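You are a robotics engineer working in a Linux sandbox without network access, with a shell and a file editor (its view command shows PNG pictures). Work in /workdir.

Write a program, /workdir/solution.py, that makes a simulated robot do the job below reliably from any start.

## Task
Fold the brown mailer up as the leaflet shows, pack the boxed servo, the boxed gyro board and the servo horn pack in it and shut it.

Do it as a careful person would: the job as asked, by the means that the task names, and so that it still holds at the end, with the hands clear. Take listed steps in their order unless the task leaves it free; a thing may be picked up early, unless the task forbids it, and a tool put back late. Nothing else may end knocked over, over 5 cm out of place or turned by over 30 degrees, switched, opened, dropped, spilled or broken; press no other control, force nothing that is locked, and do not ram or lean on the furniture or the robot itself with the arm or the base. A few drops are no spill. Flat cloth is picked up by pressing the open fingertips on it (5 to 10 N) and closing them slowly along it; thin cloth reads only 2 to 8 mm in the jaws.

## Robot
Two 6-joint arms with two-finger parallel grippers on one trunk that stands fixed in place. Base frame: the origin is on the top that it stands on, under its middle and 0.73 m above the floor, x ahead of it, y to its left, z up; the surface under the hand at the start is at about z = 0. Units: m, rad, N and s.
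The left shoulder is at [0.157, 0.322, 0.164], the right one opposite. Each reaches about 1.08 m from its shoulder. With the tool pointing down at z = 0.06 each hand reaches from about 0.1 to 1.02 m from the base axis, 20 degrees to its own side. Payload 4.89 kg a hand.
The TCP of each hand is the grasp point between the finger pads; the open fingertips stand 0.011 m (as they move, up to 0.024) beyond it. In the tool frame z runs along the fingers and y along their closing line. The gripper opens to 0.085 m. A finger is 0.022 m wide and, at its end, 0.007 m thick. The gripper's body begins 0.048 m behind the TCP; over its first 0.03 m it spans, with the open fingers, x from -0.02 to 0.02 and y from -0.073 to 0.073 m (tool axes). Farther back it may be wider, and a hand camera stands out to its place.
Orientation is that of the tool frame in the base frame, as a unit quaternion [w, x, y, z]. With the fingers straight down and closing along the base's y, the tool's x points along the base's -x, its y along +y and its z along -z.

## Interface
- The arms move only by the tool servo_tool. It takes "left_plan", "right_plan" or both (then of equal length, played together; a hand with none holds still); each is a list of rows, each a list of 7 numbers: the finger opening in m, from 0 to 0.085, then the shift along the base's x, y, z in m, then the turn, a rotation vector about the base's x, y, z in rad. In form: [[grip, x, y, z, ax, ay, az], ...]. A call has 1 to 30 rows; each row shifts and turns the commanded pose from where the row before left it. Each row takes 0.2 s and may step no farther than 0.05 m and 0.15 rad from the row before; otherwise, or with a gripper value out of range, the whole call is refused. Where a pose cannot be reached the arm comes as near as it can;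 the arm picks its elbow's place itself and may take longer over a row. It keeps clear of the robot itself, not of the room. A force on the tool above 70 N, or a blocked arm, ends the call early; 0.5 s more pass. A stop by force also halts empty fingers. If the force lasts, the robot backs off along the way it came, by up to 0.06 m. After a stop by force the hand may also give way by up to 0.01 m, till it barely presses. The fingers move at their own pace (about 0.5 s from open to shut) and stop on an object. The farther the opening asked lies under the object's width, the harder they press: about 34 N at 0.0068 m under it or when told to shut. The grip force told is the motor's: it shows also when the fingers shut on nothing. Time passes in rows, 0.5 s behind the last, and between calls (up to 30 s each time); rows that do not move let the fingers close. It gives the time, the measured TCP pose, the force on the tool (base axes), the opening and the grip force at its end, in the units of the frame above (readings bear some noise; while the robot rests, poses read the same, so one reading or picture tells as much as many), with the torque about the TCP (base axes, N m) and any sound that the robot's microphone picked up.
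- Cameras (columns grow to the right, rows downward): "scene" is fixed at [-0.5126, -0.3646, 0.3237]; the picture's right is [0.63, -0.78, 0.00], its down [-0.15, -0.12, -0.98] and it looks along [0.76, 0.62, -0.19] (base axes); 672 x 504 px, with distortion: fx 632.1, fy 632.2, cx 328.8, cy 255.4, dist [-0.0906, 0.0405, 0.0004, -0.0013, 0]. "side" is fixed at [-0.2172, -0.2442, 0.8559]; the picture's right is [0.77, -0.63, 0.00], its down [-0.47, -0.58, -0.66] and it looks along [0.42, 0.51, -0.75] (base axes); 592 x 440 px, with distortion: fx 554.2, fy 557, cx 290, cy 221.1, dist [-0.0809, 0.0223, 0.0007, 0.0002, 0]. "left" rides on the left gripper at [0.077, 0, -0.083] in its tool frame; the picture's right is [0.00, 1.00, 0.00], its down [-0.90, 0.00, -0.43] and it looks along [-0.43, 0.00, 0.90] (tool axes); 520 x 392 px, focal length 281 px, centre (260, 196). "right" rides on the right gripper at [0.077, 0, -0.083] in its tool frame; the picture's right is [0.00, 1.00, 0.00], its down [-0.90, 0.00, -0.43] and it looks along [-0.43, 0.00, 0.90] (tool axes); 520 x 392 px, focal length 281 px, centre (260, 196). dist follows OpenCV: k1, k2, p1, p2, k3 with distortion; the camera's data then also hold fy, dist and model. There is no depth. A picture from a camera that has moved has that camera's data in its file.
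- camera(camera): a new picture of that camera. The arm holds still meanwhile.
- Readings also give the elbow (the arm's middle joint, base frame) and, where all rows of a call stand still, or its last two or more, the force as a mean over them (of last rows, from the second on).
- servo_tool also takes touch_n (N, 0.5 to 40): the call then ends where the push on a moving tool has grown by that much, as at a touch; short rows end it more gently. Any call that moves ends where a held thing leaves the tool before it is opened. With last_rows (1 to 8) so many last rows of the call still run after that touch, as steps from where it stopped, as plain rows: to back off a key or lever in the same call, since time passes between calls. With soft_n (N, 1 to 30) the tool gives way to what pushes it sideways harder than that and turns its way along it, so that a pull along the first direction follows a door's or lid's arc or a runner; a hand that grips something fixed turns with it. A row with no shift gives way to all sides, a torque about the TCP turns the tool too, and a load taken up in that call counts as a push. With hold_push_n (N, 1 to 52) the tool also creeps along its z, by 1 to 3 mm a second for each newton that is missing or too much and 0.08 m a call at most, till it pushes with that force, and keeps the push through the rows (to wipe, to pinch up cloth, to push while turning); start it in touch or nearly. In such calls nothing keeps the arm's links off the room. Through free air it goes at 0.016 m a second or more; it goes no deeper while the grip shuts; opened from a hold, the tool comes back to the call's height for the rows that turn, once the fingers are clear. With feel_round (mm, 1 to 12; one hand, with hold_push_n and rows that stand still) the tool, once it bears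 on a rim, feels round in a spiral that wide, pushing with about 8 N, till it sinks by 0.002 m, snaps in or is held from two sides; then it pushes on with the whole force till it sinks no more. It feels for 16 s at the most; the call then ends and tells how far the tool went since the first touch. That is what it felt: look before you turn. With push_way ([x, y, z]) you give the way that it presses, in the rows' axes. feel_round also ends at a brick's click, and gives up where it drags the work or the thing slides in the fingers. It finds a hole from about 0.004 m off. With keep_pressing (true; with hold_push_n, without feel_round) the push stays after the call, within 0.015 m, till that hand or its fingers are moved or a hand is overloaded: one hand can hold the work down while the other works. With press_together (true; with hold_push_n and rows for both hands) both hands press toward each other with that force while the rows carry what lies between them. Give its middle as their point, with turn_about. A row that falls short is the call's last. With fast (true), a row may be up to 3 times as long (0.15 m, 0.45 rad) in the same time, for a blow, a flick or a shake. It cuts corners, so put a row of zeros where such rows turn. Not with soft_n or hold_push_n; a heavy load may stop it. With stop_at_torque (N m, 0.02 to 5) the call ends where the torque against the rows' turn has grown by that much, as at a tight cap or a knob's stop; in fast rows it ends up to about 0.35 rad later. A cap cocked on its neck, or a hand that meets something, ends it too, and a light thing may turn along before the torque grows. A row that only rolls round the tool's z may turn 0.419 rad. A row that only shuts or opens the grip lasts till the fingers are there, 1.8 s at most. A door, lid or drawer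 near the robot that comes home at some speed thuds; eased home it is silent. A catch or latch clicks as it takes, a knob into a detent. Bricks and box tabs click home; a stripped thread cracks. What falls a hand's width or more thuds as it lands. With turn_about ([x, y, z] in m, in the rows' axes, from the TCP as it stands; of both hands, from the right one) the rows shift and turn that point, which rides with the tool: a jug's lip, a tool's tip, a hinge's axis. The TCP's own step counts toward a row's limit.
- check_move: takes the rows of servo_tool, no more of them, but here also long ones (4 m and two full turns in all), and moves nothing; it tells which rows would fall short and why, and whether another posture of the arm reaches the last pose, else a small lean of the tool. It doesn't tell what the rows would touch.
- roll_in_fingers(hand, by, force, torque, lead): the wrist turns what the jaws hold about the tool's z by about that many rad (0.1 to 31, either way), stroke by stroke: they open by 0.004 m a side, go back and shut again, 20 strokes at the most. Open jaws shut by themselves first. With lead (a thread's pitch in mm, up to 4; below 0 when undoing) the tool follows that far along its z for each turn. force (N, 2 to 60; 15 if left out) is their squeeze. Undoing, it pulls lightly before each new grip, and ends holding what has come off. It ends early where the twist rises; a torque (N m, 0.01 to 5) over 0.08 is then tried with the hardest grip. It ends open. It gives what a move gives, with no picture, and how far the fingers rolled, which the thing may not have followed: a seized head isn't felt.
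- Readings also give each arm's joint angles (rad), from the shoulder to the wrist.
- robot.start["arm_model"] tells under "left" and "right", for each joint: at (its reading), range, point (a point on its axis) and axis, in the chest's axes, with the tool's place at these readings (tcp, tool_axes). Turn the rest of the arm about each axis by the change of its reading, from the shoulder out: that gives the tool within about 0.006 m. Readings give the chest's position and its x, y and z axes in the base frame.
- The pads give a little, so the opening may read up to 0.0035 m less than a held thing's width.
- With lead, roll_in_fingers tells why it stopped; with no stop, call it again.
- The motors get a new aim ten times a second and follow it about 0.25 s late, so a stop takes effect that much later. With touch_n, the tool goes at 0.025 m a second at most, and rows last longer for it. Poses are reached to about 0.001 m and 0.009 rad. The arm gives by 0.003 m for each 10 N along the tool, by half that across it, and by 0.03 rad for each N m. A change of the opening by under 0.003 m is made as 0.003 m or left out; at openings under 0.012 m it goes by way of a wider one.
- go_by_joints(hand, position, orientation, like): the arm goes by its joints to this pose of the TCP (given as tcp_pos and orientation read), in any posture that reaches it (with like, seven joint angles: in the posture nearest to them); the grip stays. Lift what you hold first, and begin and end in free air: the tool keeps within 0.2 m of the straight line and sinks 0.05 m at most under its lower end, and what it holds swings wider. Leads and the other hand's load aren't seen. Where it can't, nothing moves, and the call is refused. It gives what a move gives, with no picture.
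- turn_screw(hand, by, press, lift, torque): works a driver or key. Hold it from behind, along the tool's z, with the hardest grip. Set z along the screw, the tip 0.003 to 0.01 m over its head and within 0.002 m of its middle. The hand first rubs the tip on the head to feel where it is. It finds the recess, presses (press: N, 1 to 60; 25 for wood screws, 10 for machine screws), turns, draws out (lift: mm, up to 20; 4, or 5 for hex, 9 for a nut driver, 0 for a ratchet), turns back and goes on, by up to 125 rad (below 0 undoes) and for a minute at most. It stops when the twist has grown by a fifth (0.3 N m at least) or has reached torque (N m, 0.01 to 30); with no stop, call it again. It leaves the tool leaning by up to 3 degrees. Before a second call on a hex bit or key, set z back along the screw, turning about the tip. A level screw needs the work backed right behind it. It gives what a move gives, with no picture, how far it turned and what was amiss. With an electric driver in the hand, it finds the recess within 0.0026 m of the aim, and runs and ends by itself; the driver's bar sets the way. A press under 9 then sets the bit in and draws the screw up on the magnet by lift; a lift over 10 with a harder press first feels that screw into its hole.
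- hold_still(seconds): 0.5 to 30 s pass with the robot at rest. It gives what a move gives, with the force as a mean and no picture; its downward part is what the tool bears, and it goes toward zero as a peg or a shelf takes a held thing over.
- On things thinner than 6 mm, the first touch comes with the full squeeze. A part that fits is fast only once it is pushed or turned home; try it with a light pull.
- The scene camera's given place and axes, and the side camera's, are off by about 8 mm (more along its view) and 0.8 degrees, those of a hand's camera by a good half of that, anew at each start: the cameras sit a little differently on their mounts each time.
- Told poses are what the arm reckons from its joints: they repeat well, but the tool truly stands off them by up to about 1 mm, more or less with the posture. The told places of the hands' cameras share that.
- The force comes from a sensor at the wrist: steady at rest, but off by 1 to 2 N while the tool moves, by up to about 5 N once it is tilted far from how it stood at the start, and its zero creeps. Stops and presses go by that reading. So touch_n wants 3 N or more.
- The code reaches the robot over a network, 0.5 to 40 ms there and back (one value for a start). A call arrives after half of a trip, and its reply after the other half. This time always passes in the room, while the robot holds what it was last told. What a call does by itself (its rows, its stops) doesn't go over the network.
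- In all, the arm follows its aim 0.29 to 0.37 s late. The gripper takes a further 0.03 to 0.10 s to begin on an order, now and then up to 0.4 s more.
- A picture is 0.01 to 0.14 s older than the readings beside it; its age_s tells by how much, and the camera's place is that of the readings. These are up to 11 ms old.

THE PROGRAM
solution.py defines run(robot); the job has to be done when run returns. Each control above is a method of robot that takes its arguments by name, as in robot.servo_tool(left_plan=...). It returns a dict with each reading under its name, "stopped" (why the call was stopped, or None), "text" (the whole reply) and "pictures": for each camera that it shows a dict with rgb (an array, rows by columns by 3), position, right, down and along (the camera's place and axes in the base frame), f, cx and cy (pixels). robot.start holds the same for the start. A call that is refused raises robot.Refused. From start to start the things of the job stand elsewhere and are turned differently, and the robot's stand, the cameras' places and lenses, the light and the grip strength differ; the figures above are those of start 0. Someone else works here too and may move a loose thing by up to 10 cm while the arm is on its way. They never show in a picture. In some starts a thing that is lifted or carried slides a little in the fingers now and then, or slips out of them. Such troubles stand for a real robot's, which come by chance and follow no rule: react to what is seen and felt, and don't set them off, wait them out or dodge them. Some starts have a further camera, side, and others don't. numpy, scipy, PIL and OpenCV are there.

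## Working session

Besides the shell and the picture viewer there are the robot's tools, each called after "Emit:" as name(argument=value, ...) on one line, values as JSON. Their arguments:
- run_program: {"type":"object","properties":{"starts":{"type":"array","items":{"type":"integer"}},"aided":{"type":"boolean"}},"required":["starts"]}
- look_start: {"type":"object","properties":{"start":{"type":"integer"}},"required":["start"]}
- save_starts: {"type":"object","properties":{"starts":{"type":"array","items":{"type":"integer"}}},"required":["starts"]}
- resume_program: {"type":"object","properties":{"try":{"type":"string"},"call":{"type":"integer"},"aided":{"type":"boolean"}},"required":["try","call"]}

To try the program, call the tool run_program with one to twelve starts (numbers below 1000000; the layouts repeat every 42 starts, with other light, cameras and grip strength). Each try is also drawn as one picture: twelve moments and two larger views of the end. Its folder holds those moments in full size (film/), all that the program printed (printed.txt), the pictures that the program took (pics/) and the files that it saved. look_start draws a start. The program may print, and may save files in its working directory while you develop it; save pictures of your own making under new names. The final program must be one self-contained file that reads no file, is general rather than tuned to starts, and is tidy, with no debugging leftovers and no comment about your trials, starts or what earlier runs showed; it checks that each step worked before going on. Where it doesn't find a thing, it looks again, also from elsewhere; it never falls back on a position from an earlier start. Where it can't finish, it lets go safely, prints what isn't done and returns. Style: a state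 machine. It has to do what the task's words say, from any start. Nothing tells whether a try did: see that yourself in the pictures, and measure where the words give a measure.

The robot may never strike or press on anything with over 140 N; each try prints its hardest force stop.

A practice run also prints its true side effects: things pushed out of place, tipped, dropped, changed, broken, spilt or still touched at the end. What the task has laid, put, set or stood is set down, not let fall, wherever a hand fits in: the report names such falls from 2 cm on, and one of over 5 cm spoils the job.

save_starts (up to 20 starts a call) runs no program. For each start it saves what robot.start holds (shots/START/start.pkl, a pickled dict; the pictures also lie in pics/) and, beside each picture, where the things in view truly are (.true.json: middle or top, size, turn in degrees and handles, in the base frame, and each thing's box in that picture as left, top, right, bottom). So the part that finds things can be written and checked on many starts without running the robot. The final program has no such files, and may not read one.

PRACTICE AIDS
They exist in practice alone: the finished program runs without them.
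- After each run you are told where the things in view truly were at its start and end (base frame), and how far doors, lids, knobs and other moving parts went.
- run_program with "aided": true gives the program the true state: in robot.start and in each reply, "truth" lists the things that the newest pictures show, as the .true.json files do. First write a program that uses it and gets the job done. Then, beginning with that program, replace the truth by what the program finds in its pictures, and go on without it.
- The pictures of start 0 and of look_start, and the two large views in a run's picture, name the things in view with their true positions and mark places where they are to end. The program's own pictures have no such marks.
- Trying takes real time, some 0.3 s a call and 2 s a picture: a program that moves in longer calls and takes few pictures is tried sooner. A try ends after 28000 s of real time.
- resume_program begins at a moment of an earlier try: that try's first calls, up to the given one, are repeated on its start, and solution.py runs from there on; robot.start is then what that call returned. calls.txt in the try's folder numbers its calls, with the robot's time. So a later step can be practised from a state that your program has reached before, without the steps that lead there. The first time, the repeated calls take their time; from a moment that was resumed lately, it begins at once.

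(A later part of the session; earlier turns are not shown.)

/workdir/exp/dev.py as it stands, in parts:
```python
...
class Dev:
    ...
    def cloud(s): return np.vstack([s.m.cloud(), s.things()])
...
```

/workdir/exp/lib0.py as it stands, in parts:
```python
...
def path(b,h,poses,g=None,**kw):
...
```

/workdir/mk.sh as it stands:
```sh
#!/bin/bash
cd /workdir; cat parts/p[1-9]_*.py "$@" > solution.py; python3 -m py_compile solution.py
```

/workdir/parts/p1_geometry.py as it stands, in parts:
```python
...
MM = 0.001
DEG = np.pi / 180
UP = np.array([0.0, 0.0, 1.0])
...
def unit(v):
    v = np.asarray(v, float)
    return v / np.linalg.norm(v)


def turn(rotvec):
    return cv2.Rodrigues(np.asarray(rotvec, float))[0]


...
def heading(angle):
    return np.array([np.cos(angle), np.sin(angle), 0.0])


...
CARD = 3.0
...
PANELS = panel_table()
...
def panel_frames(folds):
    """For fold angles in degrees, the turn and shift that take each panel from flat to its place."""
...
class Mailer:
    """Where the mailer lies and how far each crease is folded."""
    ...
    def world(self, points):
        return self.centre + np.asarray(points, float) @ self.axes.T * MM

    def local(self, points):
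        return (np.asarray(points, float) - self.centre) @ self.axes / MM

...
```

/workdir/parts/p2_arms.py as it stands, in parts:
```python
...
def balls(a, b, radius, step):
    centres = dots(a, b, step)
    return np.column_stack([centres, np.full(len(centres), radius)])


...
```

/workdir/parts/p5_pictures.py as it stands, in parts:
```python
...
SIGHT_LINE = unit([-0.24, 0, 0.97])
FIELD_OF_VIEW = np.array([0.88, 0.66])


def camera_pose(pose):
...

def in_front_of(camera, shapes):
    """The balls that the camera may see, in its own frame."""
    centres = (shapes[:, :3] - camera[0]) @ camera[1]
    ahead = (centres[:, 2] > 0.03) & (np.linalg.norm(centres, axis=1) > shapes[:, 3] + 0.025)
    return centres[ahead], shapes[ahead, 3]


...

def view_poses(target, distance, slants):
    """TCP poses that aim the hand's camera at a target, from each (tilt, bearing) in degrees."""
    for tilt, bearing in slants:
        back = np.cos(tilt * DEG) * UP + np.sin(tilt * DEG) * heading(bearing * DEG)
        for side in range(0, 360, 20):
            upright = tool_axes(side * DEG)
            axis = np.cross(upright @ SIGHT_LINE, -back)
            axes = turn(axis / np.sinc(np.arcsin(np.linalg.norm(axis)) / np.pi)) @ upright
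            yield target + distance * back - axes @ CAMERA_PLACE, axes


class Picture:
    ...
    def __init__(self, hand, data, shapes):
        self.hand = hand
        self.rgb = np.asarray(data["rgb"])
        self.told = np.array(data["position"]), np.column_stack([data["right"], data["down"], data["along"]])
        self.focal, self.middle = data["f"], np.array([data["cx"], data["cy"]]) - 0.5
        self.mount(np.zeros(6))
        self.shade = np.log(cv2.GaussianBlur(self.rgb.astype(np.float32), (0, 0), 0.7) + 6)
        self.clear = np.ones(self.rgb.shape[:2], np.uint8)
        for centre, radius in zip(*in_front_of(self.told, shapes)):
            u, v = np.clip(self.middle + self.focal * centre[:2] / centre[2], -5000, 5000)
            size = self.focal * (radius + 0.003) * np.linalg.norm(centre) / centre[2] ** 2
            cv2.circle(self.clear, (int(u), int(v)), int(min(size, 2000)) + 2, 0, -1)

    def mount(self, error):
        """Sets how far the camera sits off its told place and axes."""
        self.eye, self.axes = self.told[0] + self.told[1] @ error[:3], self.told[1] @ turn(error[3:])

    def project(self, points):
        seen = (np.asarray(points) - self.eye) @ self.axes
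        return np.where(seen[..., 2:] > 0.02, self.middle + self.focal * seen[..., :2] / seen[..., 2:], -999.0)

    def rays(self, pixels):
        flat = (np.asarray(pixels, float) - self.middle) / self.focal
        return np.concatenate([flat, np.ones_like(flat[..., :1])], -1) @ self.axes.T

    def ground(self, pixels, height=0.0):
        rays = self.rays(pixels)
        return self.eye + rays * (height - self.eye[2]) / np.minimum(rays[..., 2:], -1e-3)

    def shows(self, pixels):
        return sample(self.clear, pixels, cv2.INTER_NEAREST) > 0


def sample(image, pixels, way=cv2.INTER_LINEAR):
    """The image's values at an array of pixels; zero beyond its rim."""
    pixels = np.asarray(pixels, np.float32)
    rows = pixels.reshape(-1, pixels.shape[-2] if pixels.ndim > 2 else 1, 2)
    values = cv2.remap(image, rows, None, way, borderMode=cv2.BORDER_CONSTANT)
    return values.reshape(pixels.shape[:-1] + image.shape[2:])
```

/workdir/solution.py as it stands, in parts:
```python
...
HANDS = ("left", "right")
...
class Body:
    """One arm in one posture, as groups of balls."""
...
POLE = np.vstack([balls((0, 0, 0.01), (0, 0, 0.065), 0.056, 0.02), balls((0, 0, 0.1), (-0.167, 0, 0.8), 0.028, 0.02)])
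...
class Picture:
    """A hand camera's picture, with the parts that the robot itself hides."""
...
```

Emit:
run_program(starts=[32,31,19,47], aided=true)

```text
start 32: the program ran to its end; ended at 45 s after 23 calls; force stops 0; side effects: none; picture: runs/045_start32/film.png
truly, at the start (base frame, m): brown mailer middle [0.013, 0.213, 0.002], turned -81.0 degrees; boxed servo middle [0.261, 0.444, 0.01], turned -115.0 degrees; brown mailer inside top [0.017, 0.214, 0.003], turned -81.0 degrees; boxed gyro board middle [0.294, 0.072, 0.009], turned 2.0 degrees; servo horn pack middle [0.222, -0.069, 0.009], turned 97.0 degrees; mailer leaflet middle [0.461, 0.086, 0.133], turned -89.0 degrees; light switch rocker middle [0.684, 0.4, 0.463], turned to 7.0 degrees (shut -7.0, open 7.0); brown mailer right lid wing middle [0.203, 0.138, 0.002], turned to 0.0 degrees (shut 90.0, open 0.0); brown mailer tuck flap middle [0.267, 0.256, 0.002], turned to -0.0 degrees (shut 90.0, open 0.0); brown mailer left lid wing middle [0.168, 0.346, 0.002], turned to 0.0 degrees (shut 90.0, open 0.0); brown mailer lid middle [0.185, 0.242, 0.002], turned to -0.0 degrees (shut 90.0, open 0.0); brown mailer right back ear middle [0.118, 0.114, 0.002], turned to 0.0 degrees (shut 90.0, open 0.0); door lever middle [0.722, 0.811, 0.291], turned to -0.0 degrees (shut 0.0, open 40.0)
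truly, at the end (base frame, m): brown mailer middle [0.013, 0.213, 0.002], turned -81.0 degrees; boxed servo middle [0.261, 0.444, 0.01], turned -115.0 degrees; brown mailer inside top [0.017, 0.214, 0.003], turned -81.0 degrees; boxed gyro board middle [0.294, 0.072, 0.009], turned 2.0 degrees; servo horn pack middle [0.222, -0.069, 0.009], turned 97.0 degrees; light switch rocker middle [0.684, 0.4, 0.463], turned to 7.0 degrees (shut -7.0, open 7.0)
truly, parts that move: light switch rocker turns from -7 (shut) to 7 (open) degrees: 7 at the start, 7 to 7 on the way, 7 at the end; brown mailer right lid wing turns from 90 (shut) to 0 (open) degrees: 0 at the start, 0 to 0 on the way, 0 at the end; brown mailer tuck flap turns from 90 (shut) to 0 (open) degrees: -0 at the start, -0 to -0 on the way, -0 at the end; brown mailer left lid wing turns from 90 (shut) to 0 (open) degrees: 0 at the start, 0 to 0 on the way, 0 at the end; brown mailer lid turns from 90 (shut) to 0 (open) degrees: -0 at the start, -0 to -0 on the way, -0 at the end; brown mailer right back ear turns from 90 (shut) to 0 (open) degrees: 0 at the start, 0 to 0 on the way, 0 at the end; door lever turns from 0 (shut) to 40 (open) degrees: -0 at the start, -0 to -0 on the way, -0 at the end
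right -0.62 0.83 [ 0.32 -0.59  0.46] [-0.74  0.66  0.15] 0.16
right -0.22 0.74 [ 0.32 -0.25  0.46] [-0.74 -0.66  0.15] 0.14
left 0.5 0.82 [0.32 0.47 0.46] [-0.74 -0.66  0.15] 0.14
left 0.12 0.73 [0.33 0.16 0.46] [-0.91  0.38  0.19] 0.14

start 31: the program ran to its end; ended at 49 s after 23 calls; force stops 0; side effects: none; picture: runs/045_start31/film.png
truly, at the start (base frame, m): brown mailer middle [0.342, -0.662, 0.002], turned 55.0 degrees; boxed servo middle [0.088, -0.824, 0.01], turned -92.0 degrees; brown mailer inside top [0.338, -0.66, 0.003], turned 55.0 degrees; boxed gyro board middle [0.221, -0.315, 0.009], turned 87.0 degrees; servo horn pack middle [0.352, -0.371, 0.009], turned 51.0 degrees; brown mailer left outer wall middle [0.27, -0.764, 0.002], turned to -0.0 degrees (shut 90.0, open 0.0); brown mailer left wall top middle [0.25, -0.793, 0.002], turned to 0.0 degrees (shut 90.0, open 0.0); brown mailer left front ear middle [0.346, -0.806, 0.002], turned to -0.0 degrees (shut 90.0, open 0.0); brown mailer left inner wall middle [0.23, -0.821, 0.002], turned to 0.0 degrees (shut 90.0, open 0.0); brown mailer left back ear middle [0.205, -0.706, 0.002], turned to 0.0 degrees (shut 90.0, open 0.0); brown mailer front wall middle [0.413, -0.712, 0.002], turned to 0.0 degrees (shut 90.0, open 0.0); brown mailer back wall middle [0.269, -0.611, 0.002], turned to -0.0 degrees (shut 90.0, open 0.0); brown mailer left lid wing middle [0.138, -0.647, 0.002], turned to 0.0 degrees (shut 90.0, open 0.0); brown mailer lid middle [0.199, -0.562, 0.002], turned to -0.0 degrees (shut 90.0, open 0.0); brown mailer right front ear middle [0.479, -0.618, 0.002], turned to -0.0 degrees (shut 90.0, open 0.0); brown mailer right outer wall middle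 [0.414, -0.56, 0.002], turned to -0.0 degrees (shut 90.0, open 0.0)
truly, at the end (base frame, m): brown mailer middle [0.342, -0.662, 0.002], turned 55.0 degrees; boxed servo middle [0.088, -0.824, 0.01], turned -92.0 degrees; brown mailer inside top [0.338, -0.66, 0.003], turned 55.0 degrees; boxed gyro board middle [0.221, -0.315, 0.009], turned 87.0 degrees; servo horn pack middle [0.352, -0.371, 0.009], turned 51.0 degrees; brown mailer right wall top middle [0.434, -0.531, 0.002], turned to 0.0 degrees (shut 90.0, open 0.0); brown mailer right inner wall middle [0.453, -0.503, 0.002], turned to 0.0 degrees (shut 90.0, open 0.0); brown mailer right outer wall middle [0.414, -0.56, 0.002], turned to -0.0 degrees (shut 90.0, open 0.0); brown mailer right back ear middle [0.337, -0.518, 0.002], turned to 0.0 degrees (shut 90.0, open 0.0); brown mailer right front ear middle [0.479, -0.618, 0.002], turned to -0.0 degrees (shut 90.0, open 0.0); brown mailer right lid wing middle [0.259, -0.475, 0.002], turned to 0.0 degrees (shut 90.0, open 0.0)
truly, parts that move: brown mailer left outer wall turns from 90 (shut) to 0 (open) degrees: -0 at the start, -0 to -0 on the way, -0 at the end; brown mailer left wall top turns from 90 (shut) to 0 (open) degrees: 0 at the start, 0 to 0 on the way, 0 at the end; brown mailer left front ear turns from 90 (shut) to 0 (open) degrees: -0 at the start, -0 to -0 on the way, -0 at the end; brown mailer left inner wall turns from 90 (shut) to 0 (open) degrees: 0 at the start, 0 to 0 on the way, 0 at the end; brown mailer left back ear turns from 90 (shut) to 0 (open) degrees: 0 at the start, 0 to 0 on the way, 0 at the end; brown mailer front wall turns from 90 (shut) to 0 (open) degrees: 0 at the start, 0 to 0 on the way, 0 at the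 end; brown mailer back wall turns from 90 (shut) to 0 (open) degrees: -0 at the start, -0 to -0 on the way, -0 at the end; brown mailer left lid wing turns from 90 (shut) to 0 (open) degrees: 0 at the start, 0 to 0 on the way, 0 at the end
right -0.62 0.83 [ 0.32 -0.59  0.46] [-0.74  0.66  0.15] 0.14
right -0.22 0.74 [ 0.32 -0.25  0.46] [-0.74 -0.66  0.15] 0.16
left 0.5 0.82 [0.32 0.47 0.46] [-0.74 -0.66  0.15] 0.16
left 0.12 0.73 [0.33 0.16 0.46] [-0.91  0.38  0.19] 0.17

start 19: the program ran to its end; ended at 46 s after 23 calls; force stops 0; side effects: none; picture: runs/045_start19/film.png
truly, at the start (base frame, m): brown mailer middle [0.145, 0.233, 0.002], turned -58.0 degrees; boxed servo middle [0.332, 0.487, 0.01], turned 82.0 degrees; brown mailer inside top [0.148, 0.235, 0.003], turned -58.0 degrees; boxed gyro board middle [0.218, -0.03, 0.009], turned -147.0 degrees; servo horn pack middle [0.169, -0.161, 0.009], turned -151.0 degrees; mailer leaflet middle [0.554, 0.214, 0.133], turned -105.0 degrees; brown mailer tuck flap middle [0.363, 0.369, 0.002], turned to -0.0 degrees (shut 90.0, open 0.0); brown mailer right lid wing middle [0.349, 0.237, 0.002], turned to 0.0 degrees (shut 90.0, open 0.0); brown mailer right back ear middle [0.279, 0.181, 0.002], turned to 0.0 degrees (shut 90.0, open 0.0); brown mailer left lid wing middle [0.237, 0.415, 0.002], turned to 0.0 degrees (shut 90.0, open 0.0); brown mailer right inner wall middle [0.248, 0.068, 0.002], turned to 0.0 degrees (shut 90.0, open 0.0); brown mailer right wall top middle [0.23, 0.097, 0.002], turned to 0.0 degrees (shut 90.0, open 0.0); brown mailer lid middle [0.293, 0.325, 0.002], turned to -0.0 degrees (shut 90.0, open 0.0); brown mailer right outer wall middle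 [0.211, 0.127, 0.002], turned to -0.0 degrees (shut 90.0, open 0.0); light switch rocker middle [0.734, 0.4, 0.463], turned to 7.0 degrees (shut -7.0, open 7.0); brown mailer left back ear middle [0.157, 0.376, 0.002], turned to 0.0 degrees (shut 90.0, open 0.0)
truly, at the end (base frame, m): brown mailer middle [0.145, 0.233, 0.002], turned -58.0 degrees; boxed servo middle [0.332, 0.487, 0.01], turned 82.0 degrees; brown mailer inside top [0.148, 0.235, 0.003], turned -58.0 degrees; boxed gyro board middle [0.218, -0.03, 0.009], turned -147.0 degrees; servo horn pack middle [0.169, -0.161, 0.009], turned -151.0 degrees; light switch rocker middle [0.734, 0.4, 0.463], turned to 7.0 degrees (shut -7.0, open 7.0); brown mailer tuck flap middle [0.363, 0.369, 0.002], turned to -0.0 degrees (shut 90.0, open 0.0)
truly, parts that move: brown mailer tuck flap turns from 90 (shut) to 0 (open) degrees: -0 at the start, -0 to -0 on the way, -0 at the end; brown mailer right lid wing turns from 90 (shut) to 0 (open) degrees: 0 at the start, 0 to 0 on the way, 0 at the end; brown mailer right back ear turns from 90 (shut) to 0 (open) degrees: 0 at the start, 0 to 0 on the way, 0 at the end; brown mailer left lid wing turns from 90 (shut) to 0 (open) degrees: 0 at the start, 0 to 0 on the way, 0 at the end; brown mailer right inner wall turns from 90 (shut) to 0 (open) degrees: 0 at the start, 0 to 0 on the way, 0 at the end; brown mailer right wall top turns from 90 (shut) to 0 (open) degrees: 0 at the start, 0 to 0 on the way, 0 at the end; brown mailer lid turns from 90 (shut) to 0 (open) degrees: -0 at the start, -0 to -0 on the way, -0 at the end; brown mailer right outer wall turns from 90 (shut) to 0 (open) degrees: -0 at the start, -0 to -0 on the way, -0 at the end
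right -0.62 0.83 [ 0.32 -0.59  0.46] [-0.74  0.66  0.15] 0.18
right -0.22 0.74 [ 0.32 -0.25  0.46] [-0.74 -0.66  0.15] 0.16
left 0.5 0.82 [0.32 0.47 0.46] [-0.74 -0.66  0.15] 0.31
left 0.12 0.73 [0.33 0.16 0.46] [-0.91  0.38  0.19] 0.18

start 47: the program ran to its end; ended at 48 s after 23 calls; force stops 0; side effects: none; picture: runs/045_start47/film.png
truly, at the start (base frame, m): brown mailer middle [0.306, -0.417, 0.002], turned 89.0 degrees; boxed servo middle [0.162, -0.701, 0.01], turned -158.0 degrees; brown mailer inside top [0.302, -0.417, 0.003], turned 89.0 degrees; boxed gyro board middle [0.141, -0.17, 0.009], turned -89.0 degrees; servo horn pack middle [0.035, -0.258, 0.009], turned 115.0 degrees; brown mailer left front ear middle [0.39, -0.534, 0.002], turned to -0.0 degrees (shut 90.0, open 0.0); brown mailer left inner wall middle [0.302, -0.611, 0.002], turned to 0.0 degrees (shut 90.0, open 0.0); brown mailer left wall top middle [0.303, -0.577, 0.002], turned to 0.0 degrees (shut 90.0, open 0.0); brown mailer left outer wall middle [0.303, -0.542, 0.002], turned to -0.0 degrees (shut 90.0, open 0.0); brown mailer front wall middle [0.393, -0.419, 0.002], turned to 0.0 degrees (shut 90.0, open 0.0); brown mailer right front ear middle [0.395, -0.304, 0.002], turned to -0.0 degrees (shut 90.0, open 0.0); brown mailer right inner wall middle [0.31, -0.223, 0.002], turned to 0.0 degrees (shut 90.0, open 0.0); brown mailer right wall top middle [0.309, -0.257, 0.002], turned to 0.0 degrees (shut 90.0, open 0.0); brown mailer left back ear middle [0.217, -0.53, 0.002], turned to 0.0 degrees (shut 90.0, open 0.0); brown mailer right outer wall middle [0.308, -0.292, 0.002], turned to -0.0 degrees (shut 90.0, open 0.0); brown mailer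 back wall middle [0.218, -0.415, 0.002], turned to -0.0 degrees (shut 90.0, open 0.0)
truly, at the end (base frame, m): brown mailer middle [0.306, -0.417, 0.002], turned 89.0 degrees; boxed servo middle [0.162, -0.701, 0.01], turned -158.0 degrees; brown mailer inside top [0.302, -0.417, 0.003], turned 89.0 degrees; boxed gyro board middle [0.141, -0.17, 0.009], turned -89.0 degrees; servo horn pack middle [0.035, -0.258, 0.009], turned 115.0 degrees; brown mailer left front ear middle [0.39, -0.534, 0.002], turned to -0.0 degrees (shut 90.0, open 0.0); brown mailer front wall middle [0.393, -0.419, 0.002], turned to 0.0 degrees (shut 90.0, open 0.0); brown mailer left outer wall middle [0.303, -0.542, 0.002], turned to -0.0 degrees (shut 90.0, open 0.0); brown mailer left wall top middle [0.303, -0.577, 0.002], turned to 0.0 degrees (shut 90.0, open 0.0); brown mailer left inner wall middle [0.302, -0.611, 0.002], turned to 0.0 degrees (shut 90.0, open 0.0)
truly, parts that move: brown mailer left front ear turns from 90 (shut) to 0 (open) degrees: -0 at the start, -0 to -0 on the way, -0 at the end; brown mailer left inner wall turns from 90 (shut) to 0 (open) degrees: 0 at the start, 0 to 0 on the way, 0 at the end; brown mailer left wall top turns from 90 (shut) to 0 (open) degrees: 0 at the start, 0 to 0 on the way, 0 at the end; brown mailer left outer wall turns from 90 (shut) to 0 (open) degrees: -0 at the start, -0 to -0 on the way, -0 at the end; brown mailer front wall turns from 90 (shut) to 0 (open) degrees: 0 at the start, 0 to 0 on the way, 0 at the end; brown mailer right front ear turns from 90 (shut) to 0 (open) degrees: -0 at the start, -0 to -0 on the way, -0 at the end; brown mailer right inner wall turns from 90 (shut) to 0 (open) degrees: 0 at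 the start, 0 to 0 on the way, 0 at the end; brown mailer right wall top turns from 90 (shut) to 0 (open) degrees: 0 at the start, 0 to 0 on the way, 0 at the end
right -0.62 0.83 [ 0.32 -0.59  0.46] [-0.74  0.66  0.15] 0.15
right -0.22 0.74 [ 0.32 -0.25  0.46] [-0.74 -0.66  0.15] 0.16
left 0.5 0.82 [0.32 0.47 0.46] [-0.74 -0.66  0.15] 0.14
left 0.12 0.73 [0.33 0.16 0.46] [-0.91  0.38  0.19] 0.15
```

```bash
cd /workdir; cat > exp/ld.py <<'E'
import pickle,sys,time,glob
sys.path.insert(0,'/workdir')
from solution import *
import solution as S
np.set_printoptions(suppress=True, legacy='1.25', precision=4)
from common import truth as start_truth
def pic_of(e):
    shapes=np.vstack([Body(h,e['joints'][h],e['opening'][h]).whole for h in HANDS]+[POLE])
    p=Picture(e['hand'],e['data'],shapes); p.entry=e; return p
def load(run): return [pic_of(e) for e in pickle.load(open(f'/workdir/runs/{run}/log.pkl','rb'))]
def sheet(ims,cols,name='tmp',scale=1):
    ims=[cv2.resize(i,None,fx=scale,fy=scale,interpolation=cv2.INTER_AREA) if scale!=1 else i for i in ims]
    ims=[np.dstack([i]*3) if i.ndim==2 else i for i in ims]
    ims+= [ims[0]*0]*(-len(ims)%cols)
    cv2.imwrite(f'/workdir/v/{name}.jpg',np.vstack([np.hstack(ims[k:k+cols]) for k in range(0,len(ims),cols)])[:,:,::-1])
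E
cd exp; python3 - <<'E'
from ld import *
ims=[]
for r in (32,31,19,47):
    for p in load(f'045_start{r}')[::2]:
        im=p.rgb.copy(); c,_=cv2.findContours(p.clear,cv2.RETR_LIST,cv2.CHAIN_APPROX_NONE); cv2.drawContours(im,c,-1,(255,0,255),1); ims.append(im)
sheet(ims,4,scale=0.75)
print(p.entry['data'].keys(), p.entry['data']['f'], p.entry['data'].get('age_s'))
E
```

```text
dict_keys(['position', 'right', 'down', 'along', 'f', 'cx', 'cy', 'age_s', 'rgb']) 280.8 0.028
```

View /workdir/v/tmp.jpg

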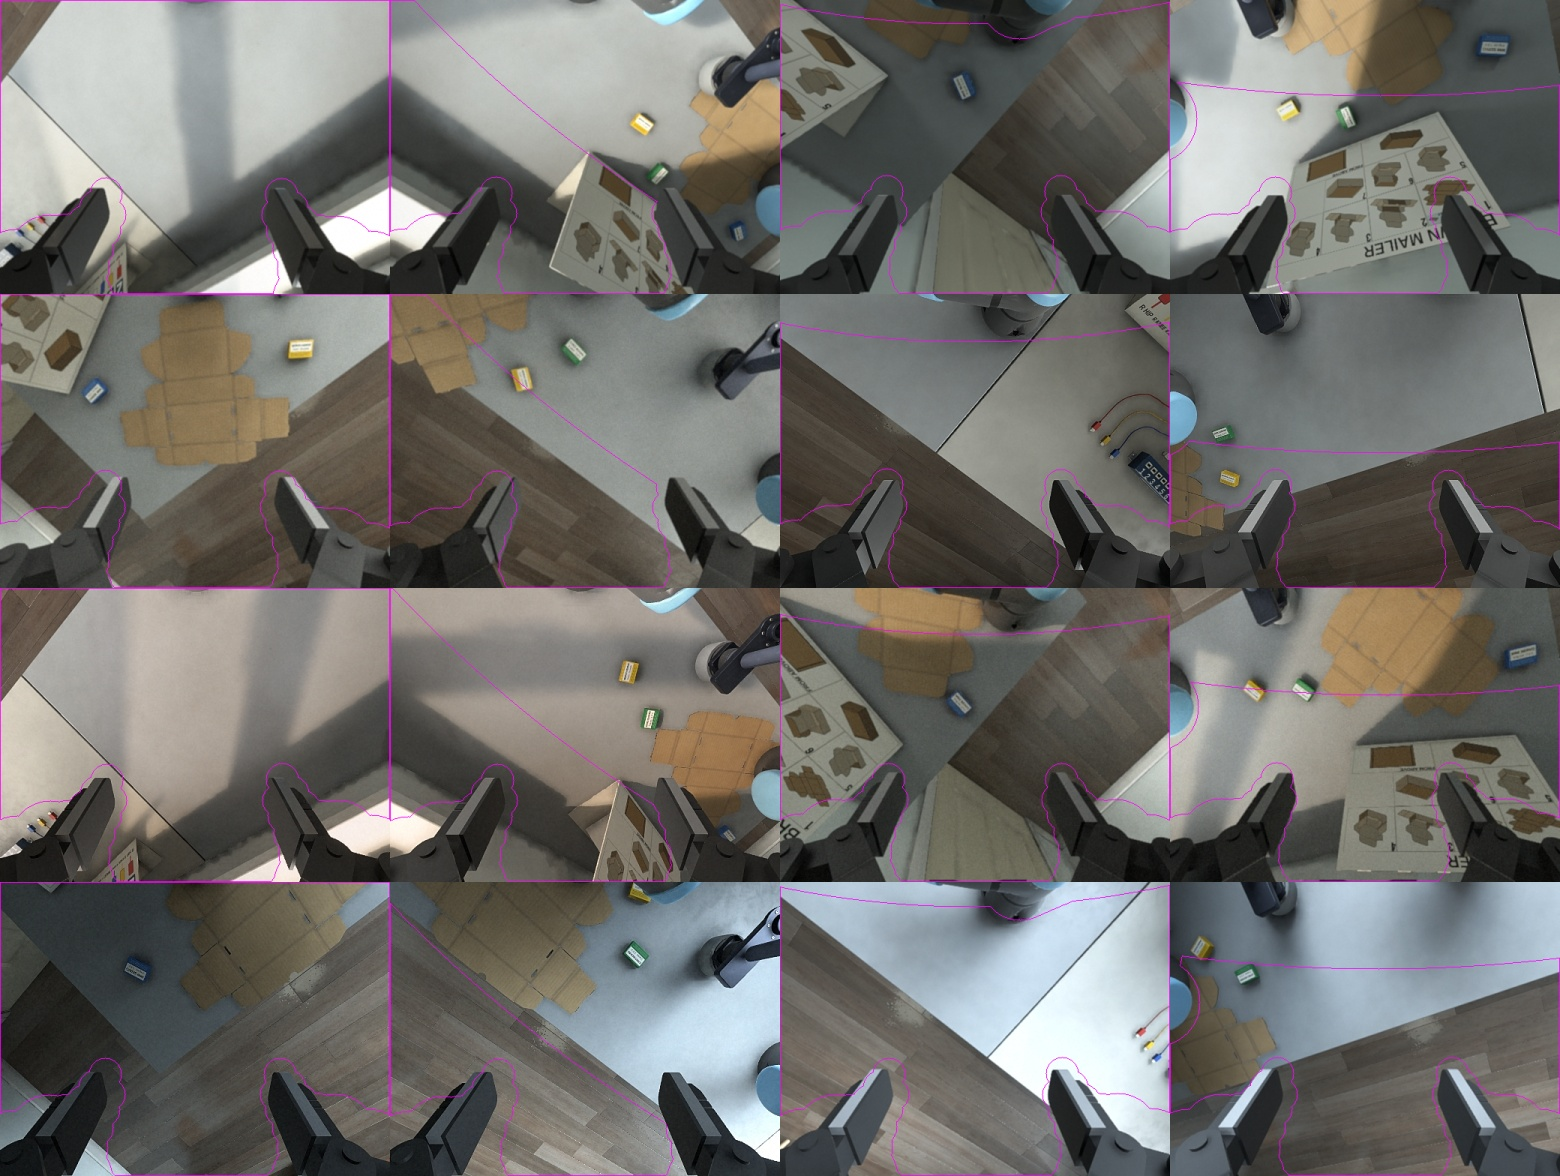

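```bash
cd /workdir; python3 - <<'E'
import re
s=open('parts/p5_pictures.py').read()
a=s.index('def in_front_of'); b=s.index('def view_poses')
s=s[:a]+'''def unblocked(eye, points, shapes):
    """Which points can be seen from the eye past all the balls."""
    centres = (shapes[:, :3] - eye).astype(np.float32)
    apart = np.linalg.norm(centres, axis=1) > shapes[:, 3] + 0.025
    centres, radii = centres[apart], shapes[apart, 3] + 0.003
    far = np.linalg.norm(points - eye, axis=1, keepdims=True).astype(np.float32)
    toward = ((points - eye) / far).astype(np.float32) @ centres.T
    along = np.clip(toward, 0, far)
    return np.all(along * (along - 2 * toward) > (radii ** 2 - (centres ** 2).sum(1)).astype(np.float32), axis=1)


def in_view(camera, points, shapes):
    seen = (points - camera[0]) @ camera[1]
    return np.all(np.abs(seen[:, :2]) < FIELD_OF_VIEW * seen[:, 2:], axis=1) & unblocked(camera[0], points, shapes)


'''+s[b:]
a=s.index('        self.clear = np.ones'); b=s.index('    def mount')
s=s[:a]+'''        rows, columns = self.rgb.shape[:2]
        self.pixels = np.dstack(np.meshgrid(np.arange(columns), np.arange(rows))).astype(np.float32)
        coarse = self.eye + 2 * self.rays(self.pixels[2::4, 2::4])
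        clear = unblocked(self.eye, coarse.reshape(-1, 3), shapes).reshape(coarse.shape[:2]).astype(np.uint8)
        self.clear = cv2.erode(cv2.resize(clear, (columns, rows), interpolation=cv2.INTER_NEAREST), np.ones((9, 9)))

'''+s[b:]
open('parts/p5_pictures.py','w').write(s)
E
cat > parts/p6_room.py <<'E'


# ---------------------------------------------------------------- the table and what stands on it

FLOOR = -0.73


def texture(picture):
    grey = picture.shade.mean(2)
    return grey - cv2.GaussianBlur(grey, (0, 0), 2.5)


def likeness(first, second, size, grain):
    """How alike two textures are round each pixel; grain holds it down where they are faint."""
    def mean(image):
        return cv2.blur(image, (size, size))

    return mean(first * second) / np.sqrt((mean(first ** 2) + grain ** 2) * (mean(second ** 2) + grain ** 2))


def match_heights(first, second):
    """From two pictures a little apart: points of things that stand up, and where the floor shows."""
    here, there = texture(first), texture(second)

    def likeness_at(height, size, grain):
        pixels = second.project(first.ground(first.pixels, height))
        both = cv2.erode(first.clear * second.shows(pixels), np.ones((size, size)))
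        return np.where(both, likeness(here, sample(there, pixels), size, grain), np.nan)

    heights = first.eye[2] * (1 - 1 / np.arange(0.92, 2.3, 0.025))
    scores = np.array([likeness_at(height, 11, 0.02) for height in heights])
    best = np.nan_to_num(scores).argmax(0)
    top = np.nan_to_num(scores).max(0)
    rival = np.where(np.abs(np.arange(len(heights))[:, None, None] - best) > 3, np.nan_to_num(scores), 0).max(0)
    standing = (top > 0.7) & (top > rival + 0.15) & (heights[best] > 0.02) & (best < len(heights) - 1)
    points = first.ground(first.pixels[standing], heights[best[standing], None])
    return points, likeness_at(FLOOR, 25, 0.004) - np.maximum(likeness_at(0.0, 25, 0.004), 0)
E
./mk.sh; cd exp; cat > r1.py <<'E'
from ld import *
def leaflet_cloud(c,yaw):
    A=turn(yaw*DEG*UP); P=[[x,-0.0965+0.135*s,0.265*s] for x in np.linspace(-0.21,0.21,60) for s in np.linspace(0,1,40)]
    return np.array(P)@A.T+[c[0],c[1],0]
res=0.004; xs=np.arange(0.85,-0.45,-res); ys=np.arange(1.0,-1.1,-res); G=np.dstack([*np.meshgrid(xs,ys,indexing='ij'),np.zeros((len(xs),len(ys)))])
def px(P): return np.column_stack([(1.0-P[:,1])/res,(0.85-P[:,0])/res]).astype(int)
ims=[]
for r in sys.argv[1:]:
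    ps=load(r); t=time.time(); acc=0;n=0;fl=0;fn=0;pts=[]
    for a,b in zip(ps[::2],ps[1::2]):
        P,F=match_heights(a,b); pts.append(P); uv=a.project(G); w=a.shows(uv)*1.0
        acc=acc+sample(a.rgb,uv)*w[...,None]; n=n+w
        f=sample(np.nan_to_num(F).astype(np.float32),uv); fw=sample(np.isfinite(F).astype(np.float32),uv); fl=fl+f*fw; fn=fn+fw
    P=np.vstack(pts); print(r,len(P),time.time()-t)
    im=(acc/np.maximum(n,1e-6)[...,None]).astype(np.uint8)
    for (u,v),z in zip(px(P),P[:,2]): cv2.circle(im,(int(u),int(v)),0,(255,int(min(255,z*900)),0),-1)
    tr=start_truth(int(r.split('start')[1])%42)
    if 'mailer leaflet' in tr:
        L=leaflet_cloud(tr['mailer leaflet']['centre'],tr['mailer leaflet']['yaw']); cv2.polylines(im,[cv2.convexHull(px(L).astype(np.int32))],True,(0,255,255),1)
    ims+=[im,np.clip(128+250*fl/np.maximum(fn,0.5),0,255).astype(np.uint8)]
sheet(ims,2 if len(ims)<=8 else 4,scale=1)
E
python3 r1.py 045_start32 045_start31 045_start19 045_start47
```

```text
045_start32 49559 10.143818140029907
045_start31 17840 11.923600435256958
045_start19 29327 10.796997785568237
045_start47 8272 11.745038032531738
```

View /workdir/v/tmp.jpg

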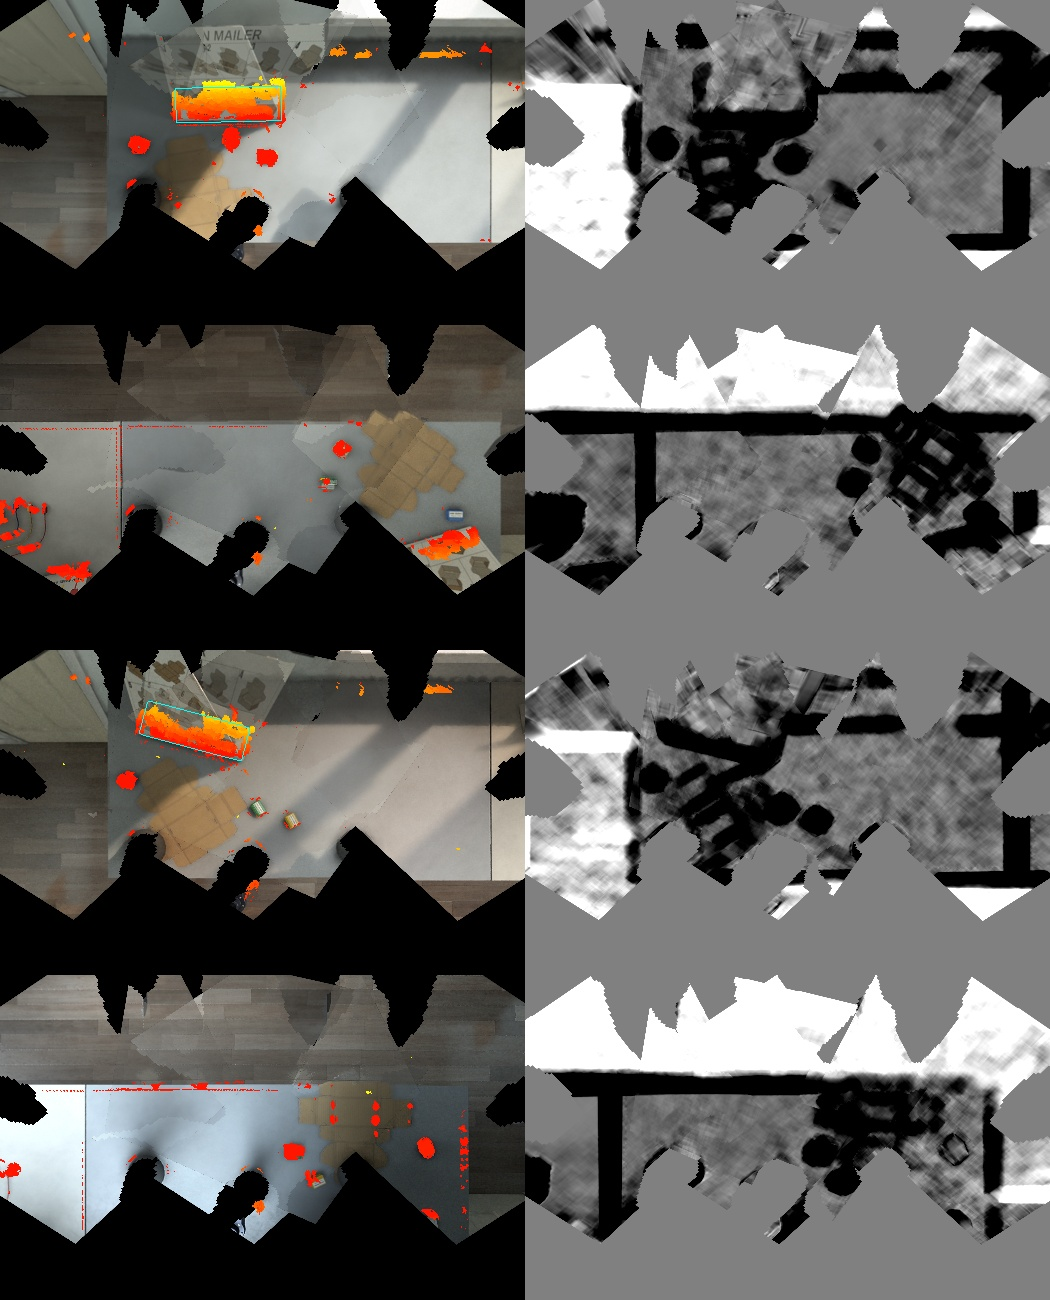

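```bash
cd /workdir; cat > parts/p7_find.py <<'E'


# ---------------------------------------------------------------- finding the mailer

def rim_of(outline, step):
    """Points along a flat outline, and the outline's direction at each."""
    corners = np.array(outline, float)
    points, ways = [], []
    for a, b in zip(corners, np.roll(corners, -1, 0)):
        count = max(1, round(np.linalg.norm(b - a) / step))
        points.append(a + (np.arange(count)[:, None] + 0.5) / count * (b - a))
        ways.append(np.tile(unit(b - a), (count, 1)))
    return np.vstack(points), np.vstack(ways)


PANEL_RIMS = {name: rim_of(panel[3], 5.0) for name, panel in PANELS.items()}


def lifted(flat, height):
    return np.column_stack([flat, np.full(len(flat), height)])


def rim_points(folds, names=PANELS):
    """The rims of the folded panels: points of the outer face, of the inner face, and directions."""
    frames = panel_frames(folds)
    return [np.vstack([lifted(PANEL_RIMS[name][part], height) @ frames[name][0].T + share * frames[name][1]
                       for name in names])
            for part, height, share in ((0, 0.0, 1), (0, CARD, 1), (1, 0.0, 0))]


def silhouette(picture, mailer):
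    mask = np.zeros(picture.clear.shape, np.uint8)
    for name, (axes, shift) in panel_frames(mailer.folds).items():
        corners = np.vstack([lifted(PANELS[name][3], height) for height in (0.0, CARD)]) @ axes.T + shift
        pixels = picture.project(mailer.world(corners))
        if pixels.min() > -998:
            cv2.fillConvexPoly(mask, cv2.convexHull(np.int32(pixels * 16)), 1, shift=4)
    return mask


def normals_in(picture, points, ways):
    pixels = picture.project(points)
    along = picture.project(points + ways * MM) - pixels
    length = np.linalg.norm(along, axis=-1, keepdims=True)
    return pixels, along[..., ::-1] * [1, -1] / np.maximum(length, 1e-6), length[..., 0]


def outline_in(picture, mailer):
    """Rim points that border on the background here: their places on the mailer, pixels and outward normals."""
    outer, inner, ways = rim_points(mailer.folds)
    pixels, normals, length = normals_in(picture, mailer.world(outer), ways @ mailer.axes.T)
    others = picture.project(mailer.world(inner))
    covered = silhouette(picture, mailer)
    found = []
    for outward in (normals, -normals):
        farther = (((others - pixels) * outward).sum(1) > 0)[:, None]
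        at = np.where(farther, others, pixels)
        probes = at[:, None] + outward[:, None] * np.array([2, 4, 7])[:, None]
        free = np.all((sample(covered, probes, cv2.INTER_NEAREST) == 0) & picture.shows(probes), axis=1)
        free &= picture.shows(at - 6 * outward) & (length > 0.4 * np.median(length))
        found.append(np.hstack([np.where(farther, inner, outer), at, outward])[free])
    return np.hsplit(np.vstack(found), [3, 5])


def match_outline(picture, mailer, reach):
    """Where the card's colour ends near the expected outline: places on the mailer, pixels, normals, and how many were sought."""
    places, pixels, normals = outline_in(picture, mailer)
    if not len(places):
        return places, pixels, normals, 0
    offsets = np.arange(-reach - 3, reach + 3.1, 0.5)
    profiles = sample(picture.card, pixels[:, None] + normals[:, None] * offsets[:, None])
    drops = cv2.blur(profiles[:, :-4] - profiles[:, 4:], (3, 1))
    best = (drops - 0.004 * np.abs(offsets[2:-2]))[:, 3:-3].argmax(1) + 3
    window = best[:, None] + np.arange(-3, 4)
    weights = np.maximum(np.take_along_axis(drops, window, 1), 1e-4) ** 2
    shifts = (weights * offsets[2:-2][window]).sum(1) / weights.sum(1)
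    found = pixels + normals * shifts[:, None]
    inside, outside = (sample(picture.card, found + normals * away) for away in (-3, 3))
    good = (inside > 0.5) & (inside - outside > 0.35) & picture.shows(found + 3 * normals)
    return places[good], found[good], normals[good], len(places)


def fit_outline(pictures, mailer, reaches=(9, 4, 2.5), mounts=None):
    """Slides the mailer onto its outline in the pictures; with mounts, finds the cameras' errors as well.

    Returns the mailer and the share of its visible outline that agrees."""
    def moved(values):
        if mounts is not None:
            mounts.update(zip(HANDS, values[3:].reshape(2, 6) * MOUNT_SPREAD))
            for picture in pictures:
                picture.mount(mounts[picture.hand])
        return Mailer(mailer.centre[:2] + values[:2] * 0.01, mailer.yaw + values[2] * 0.06, mailer.folds)

    def misses(values):
        trial = moved(values)
        return np.concatenate([((picture.project(trial.world(places)) - pixels) * normals).sum(1)
                               for picture, (places, pixels, normals, _) in zip(pictures, matches)])

    values = np.zeros(3) if mounts is None else np.concatenate([np.zeros(3)] + [mounts[h] / MOUNT_SPREAD for h in HANDS])
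    firmness = np.array([0.3] * 3 + [3.0] * (len(values) - 3))
    for reach in reaches:
        matches = [match_outline(picture, moved(values), reach) for picture in pictures]
        for _ in range(3):
            weights = 1 / np.sqrt(1 + (misses(values) / (0.3 * reach)) ** 2)
            values = least_squares(lambda v: np.concatenate([weights * misses(v), firmness * v]), values, method="lm").x
    agreeing = (np.abs(misses(values)) < 1.5).sum()
    return moved(values), agreeing / max(60, sum(match[3] for match in matches))


def search_mailer(pictures, mailer, spread, turns):
    """The place within spread, and the turn among these, at which the mailer covers the most card colour."""
    body = mailer.local(mailer.cloud())[::9]
    hull = np.vstack([PANEL_RIMS[name][0] for name in PANELS])[::5]
    around = lifted(np.vstack([hull + 16 * heading(angle)[:2] for angle in np.arange(6) * np.pi / 3]), 0.0)
    around = around[cKDTree(mailer.local(mailer.cloud())[:, :2]).query(around[:, :2])[0] > 14][::2]
    shifts = lifted(np.dstack(np.meshgrid(*[np.arange(-spread, spread + 0.001, 0.01)] * 2)).reshape(-1, 2), 0.0)
    votes = [cv2.GaussianBlur((np.clip(2 * picture.card, 0.5, 1.5) * 2 - 2) * picture.clear, (0, 0), 2) for picture in pictures]
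    best = (-np.inf, None)
    for angle in turns:
        trial = Mailer(mailer.centre, mailer.yaw + angle * DEG, mailer.folds)
        scores = sum(sign * sample(vote, picture.project(trial.world(points) + shifts[:, None])).mean(1)
                     for picture, vote in zip(pictures, votes) for points, sign in ((body, 1), (around, -0.5)))
        if scores.max() > best[0]:
            best = scores.max(), Mailer(trial.centre + shifts[scores.argmax()], trial.yaw, trial.folds)
    return best[1]
E
python3 - <<'E'
s=open('/workdir/parts/p5_pictures.py').read()
s=s.replace("FIELD_OF_VIEW = np.array([0.88, 0.66])\n","FIELD_OF_VIEW = np.array([0.88, 0.66])\nMOUNT_SPREAD = np.array([0.003, 0.003, 0.004, 0.006, 0.006, 0.006])\n")
open('/workdir/parts/p5_pictures.py','w').write(s)
E
./mk.sh; cd exp; cat > r2.py <<'E'
from ld import *
ims=[]
for r in sys.argv[1:]:
    ps=load(r); tr=start_truth(int(r.split('start')[1])%42); M=Mailer(tr['brown mailer']['centre'],tr['brown mailer']['yaw']*DEG)
    for p in ps[::2]:
        c=p.shade[...,0]-p.shade[...,2]; g=p.shade[...,1]-(p.shade[...,0]+p.shade[...,2])/2; G=p.ground(p.pixels)
        sil=silhouette(p,M); card=(cv2.erode(sil,np.ones((9,9)))>0)&(p.clear>0)
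        tab=(cv2.dilate(sil,np.ones((15,15)))==0)&(p.clear>0)&(G[...,0]>0)&(G[...,0]<0.35)&(abs(G[...,1])<0.5)
        fl=(p.clear>0)&((G[...,0]>0.55) if 'mailer leaflet' not in tr else (G[...,1]>0.7)&(G[...,0]<0.4))
        q=lambda a,m: np.percentile(a[m],[3,50,97]).round(2) if m.sum()>300 else '-'
        print(r[-2:],p.hand[0],'table',q(c,tab),q(g,tab),'card',q(c,card),q(g,card),'floor',q(c,fl),q(g,fl))
        ims.append(np.clip(80+c*170,0,255).astype(np.uint8))
sheet(ims,4,scale=0.7)
E
python3 r2.py 045_start32 045_start31 045_start19 045_start47
```

```text
32 r table [-0.06 -0.    0.01] [0.02 0.02 0.03] card - - floor - -
32 r table [-0.03  0.01  0.05] [0.02 0.02 0.05] card [0.41 0.49 0.53] [0.06 0.08 0.09] floor - -
32 l table [-0.31 -0.06 -0.01] [0.02 0.04 0.06] card [0.4  0.43 0.45] [0.07 0.08 0.09] floor [-0.05  0.08  0.24] [0.02 0.03 0.04]
32 l table [-0.09 -0.02  0.02] [0.01 0.02 0.05] card [0.38 0.43 0.47] [0.06 0.08 0.09] floor - -
31 r table [-0.02 -0.    0.09] [0.02 0.03 0.06] card [0.37 0.47 0.5 ] [0.06 0.08 0.1 ] floor [0.15 0.26 0.34] [0.01 0.03 0.05]
31 r table [-0.03 -0.01  0.02] [0.02 0.03 0.05] card [0.38 0.47 0.5 ] [0.06 0.08 0.1 ] floor [0.15 0.27 0.35] [0.01 0.03 0.05]
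31 l table [-0.05 -0.04 -0.02] [0.02 0.03 0.03] card - - floor [0.15 0.24 0.31] [0.01 0.02 0.04]
31 l table [-0.06 -0.04 -0.02] [0.02 0.03 0.03] card [0.38 0.43 0.46] [0.06 0.07 0.08] floor [0.18 0.25 0.32] [0.01 0.02 0.04]
19 r table [0.01 0.07 0.12] [-0.01  0.    0.01] card - - floor - -
19 r table [0.02 0.1  0.17] [-0.01  0.    0.02] card [0.31 0.65 0.69] [0.01 0.06 0.07] floor - -
19 l table [-0.28  0.05  0.19] [0.01 0.03 0.06] card [0.42 0.53 0.61] [0.06 0.08 0.1 ] floor [-0.01  0.13  0.33] [0.01 0.03 0.05]
19 l table [-0.05  0.02  0.11] [0.01 0.02 0.06] card [0.44 0.56 0.61] [0.06 0.08 0.1 ] floor - -
47 r table - - card [0.23 0.29 0.35] [0.05 0.07 0.1 ] floor [-0.04  0.1   0.17] [0.   0.02 0.04]
47 r table [-0.22 -0.18 -0.16] [0.01 0.02 0.04] card [0.23 0.28 0.33] [0.05 0.07 0.09] floor [0.   0.1  0.16] [0.   0.02 0.03]
47 l table [-0.18 -0.17 -0.14] [0.01 0.02 0.02] card - - floor [-0.    0.1   0.18] [0.   0.01 0.02]
47 l table [-0.21 -0.18 -0.15] [0.01 0.02 0.03] card [0.13 0.28 0.32] [0.04 0.06 0.08] floor [0.06 0.11 0.17] [0.   0.01 0.02]
```

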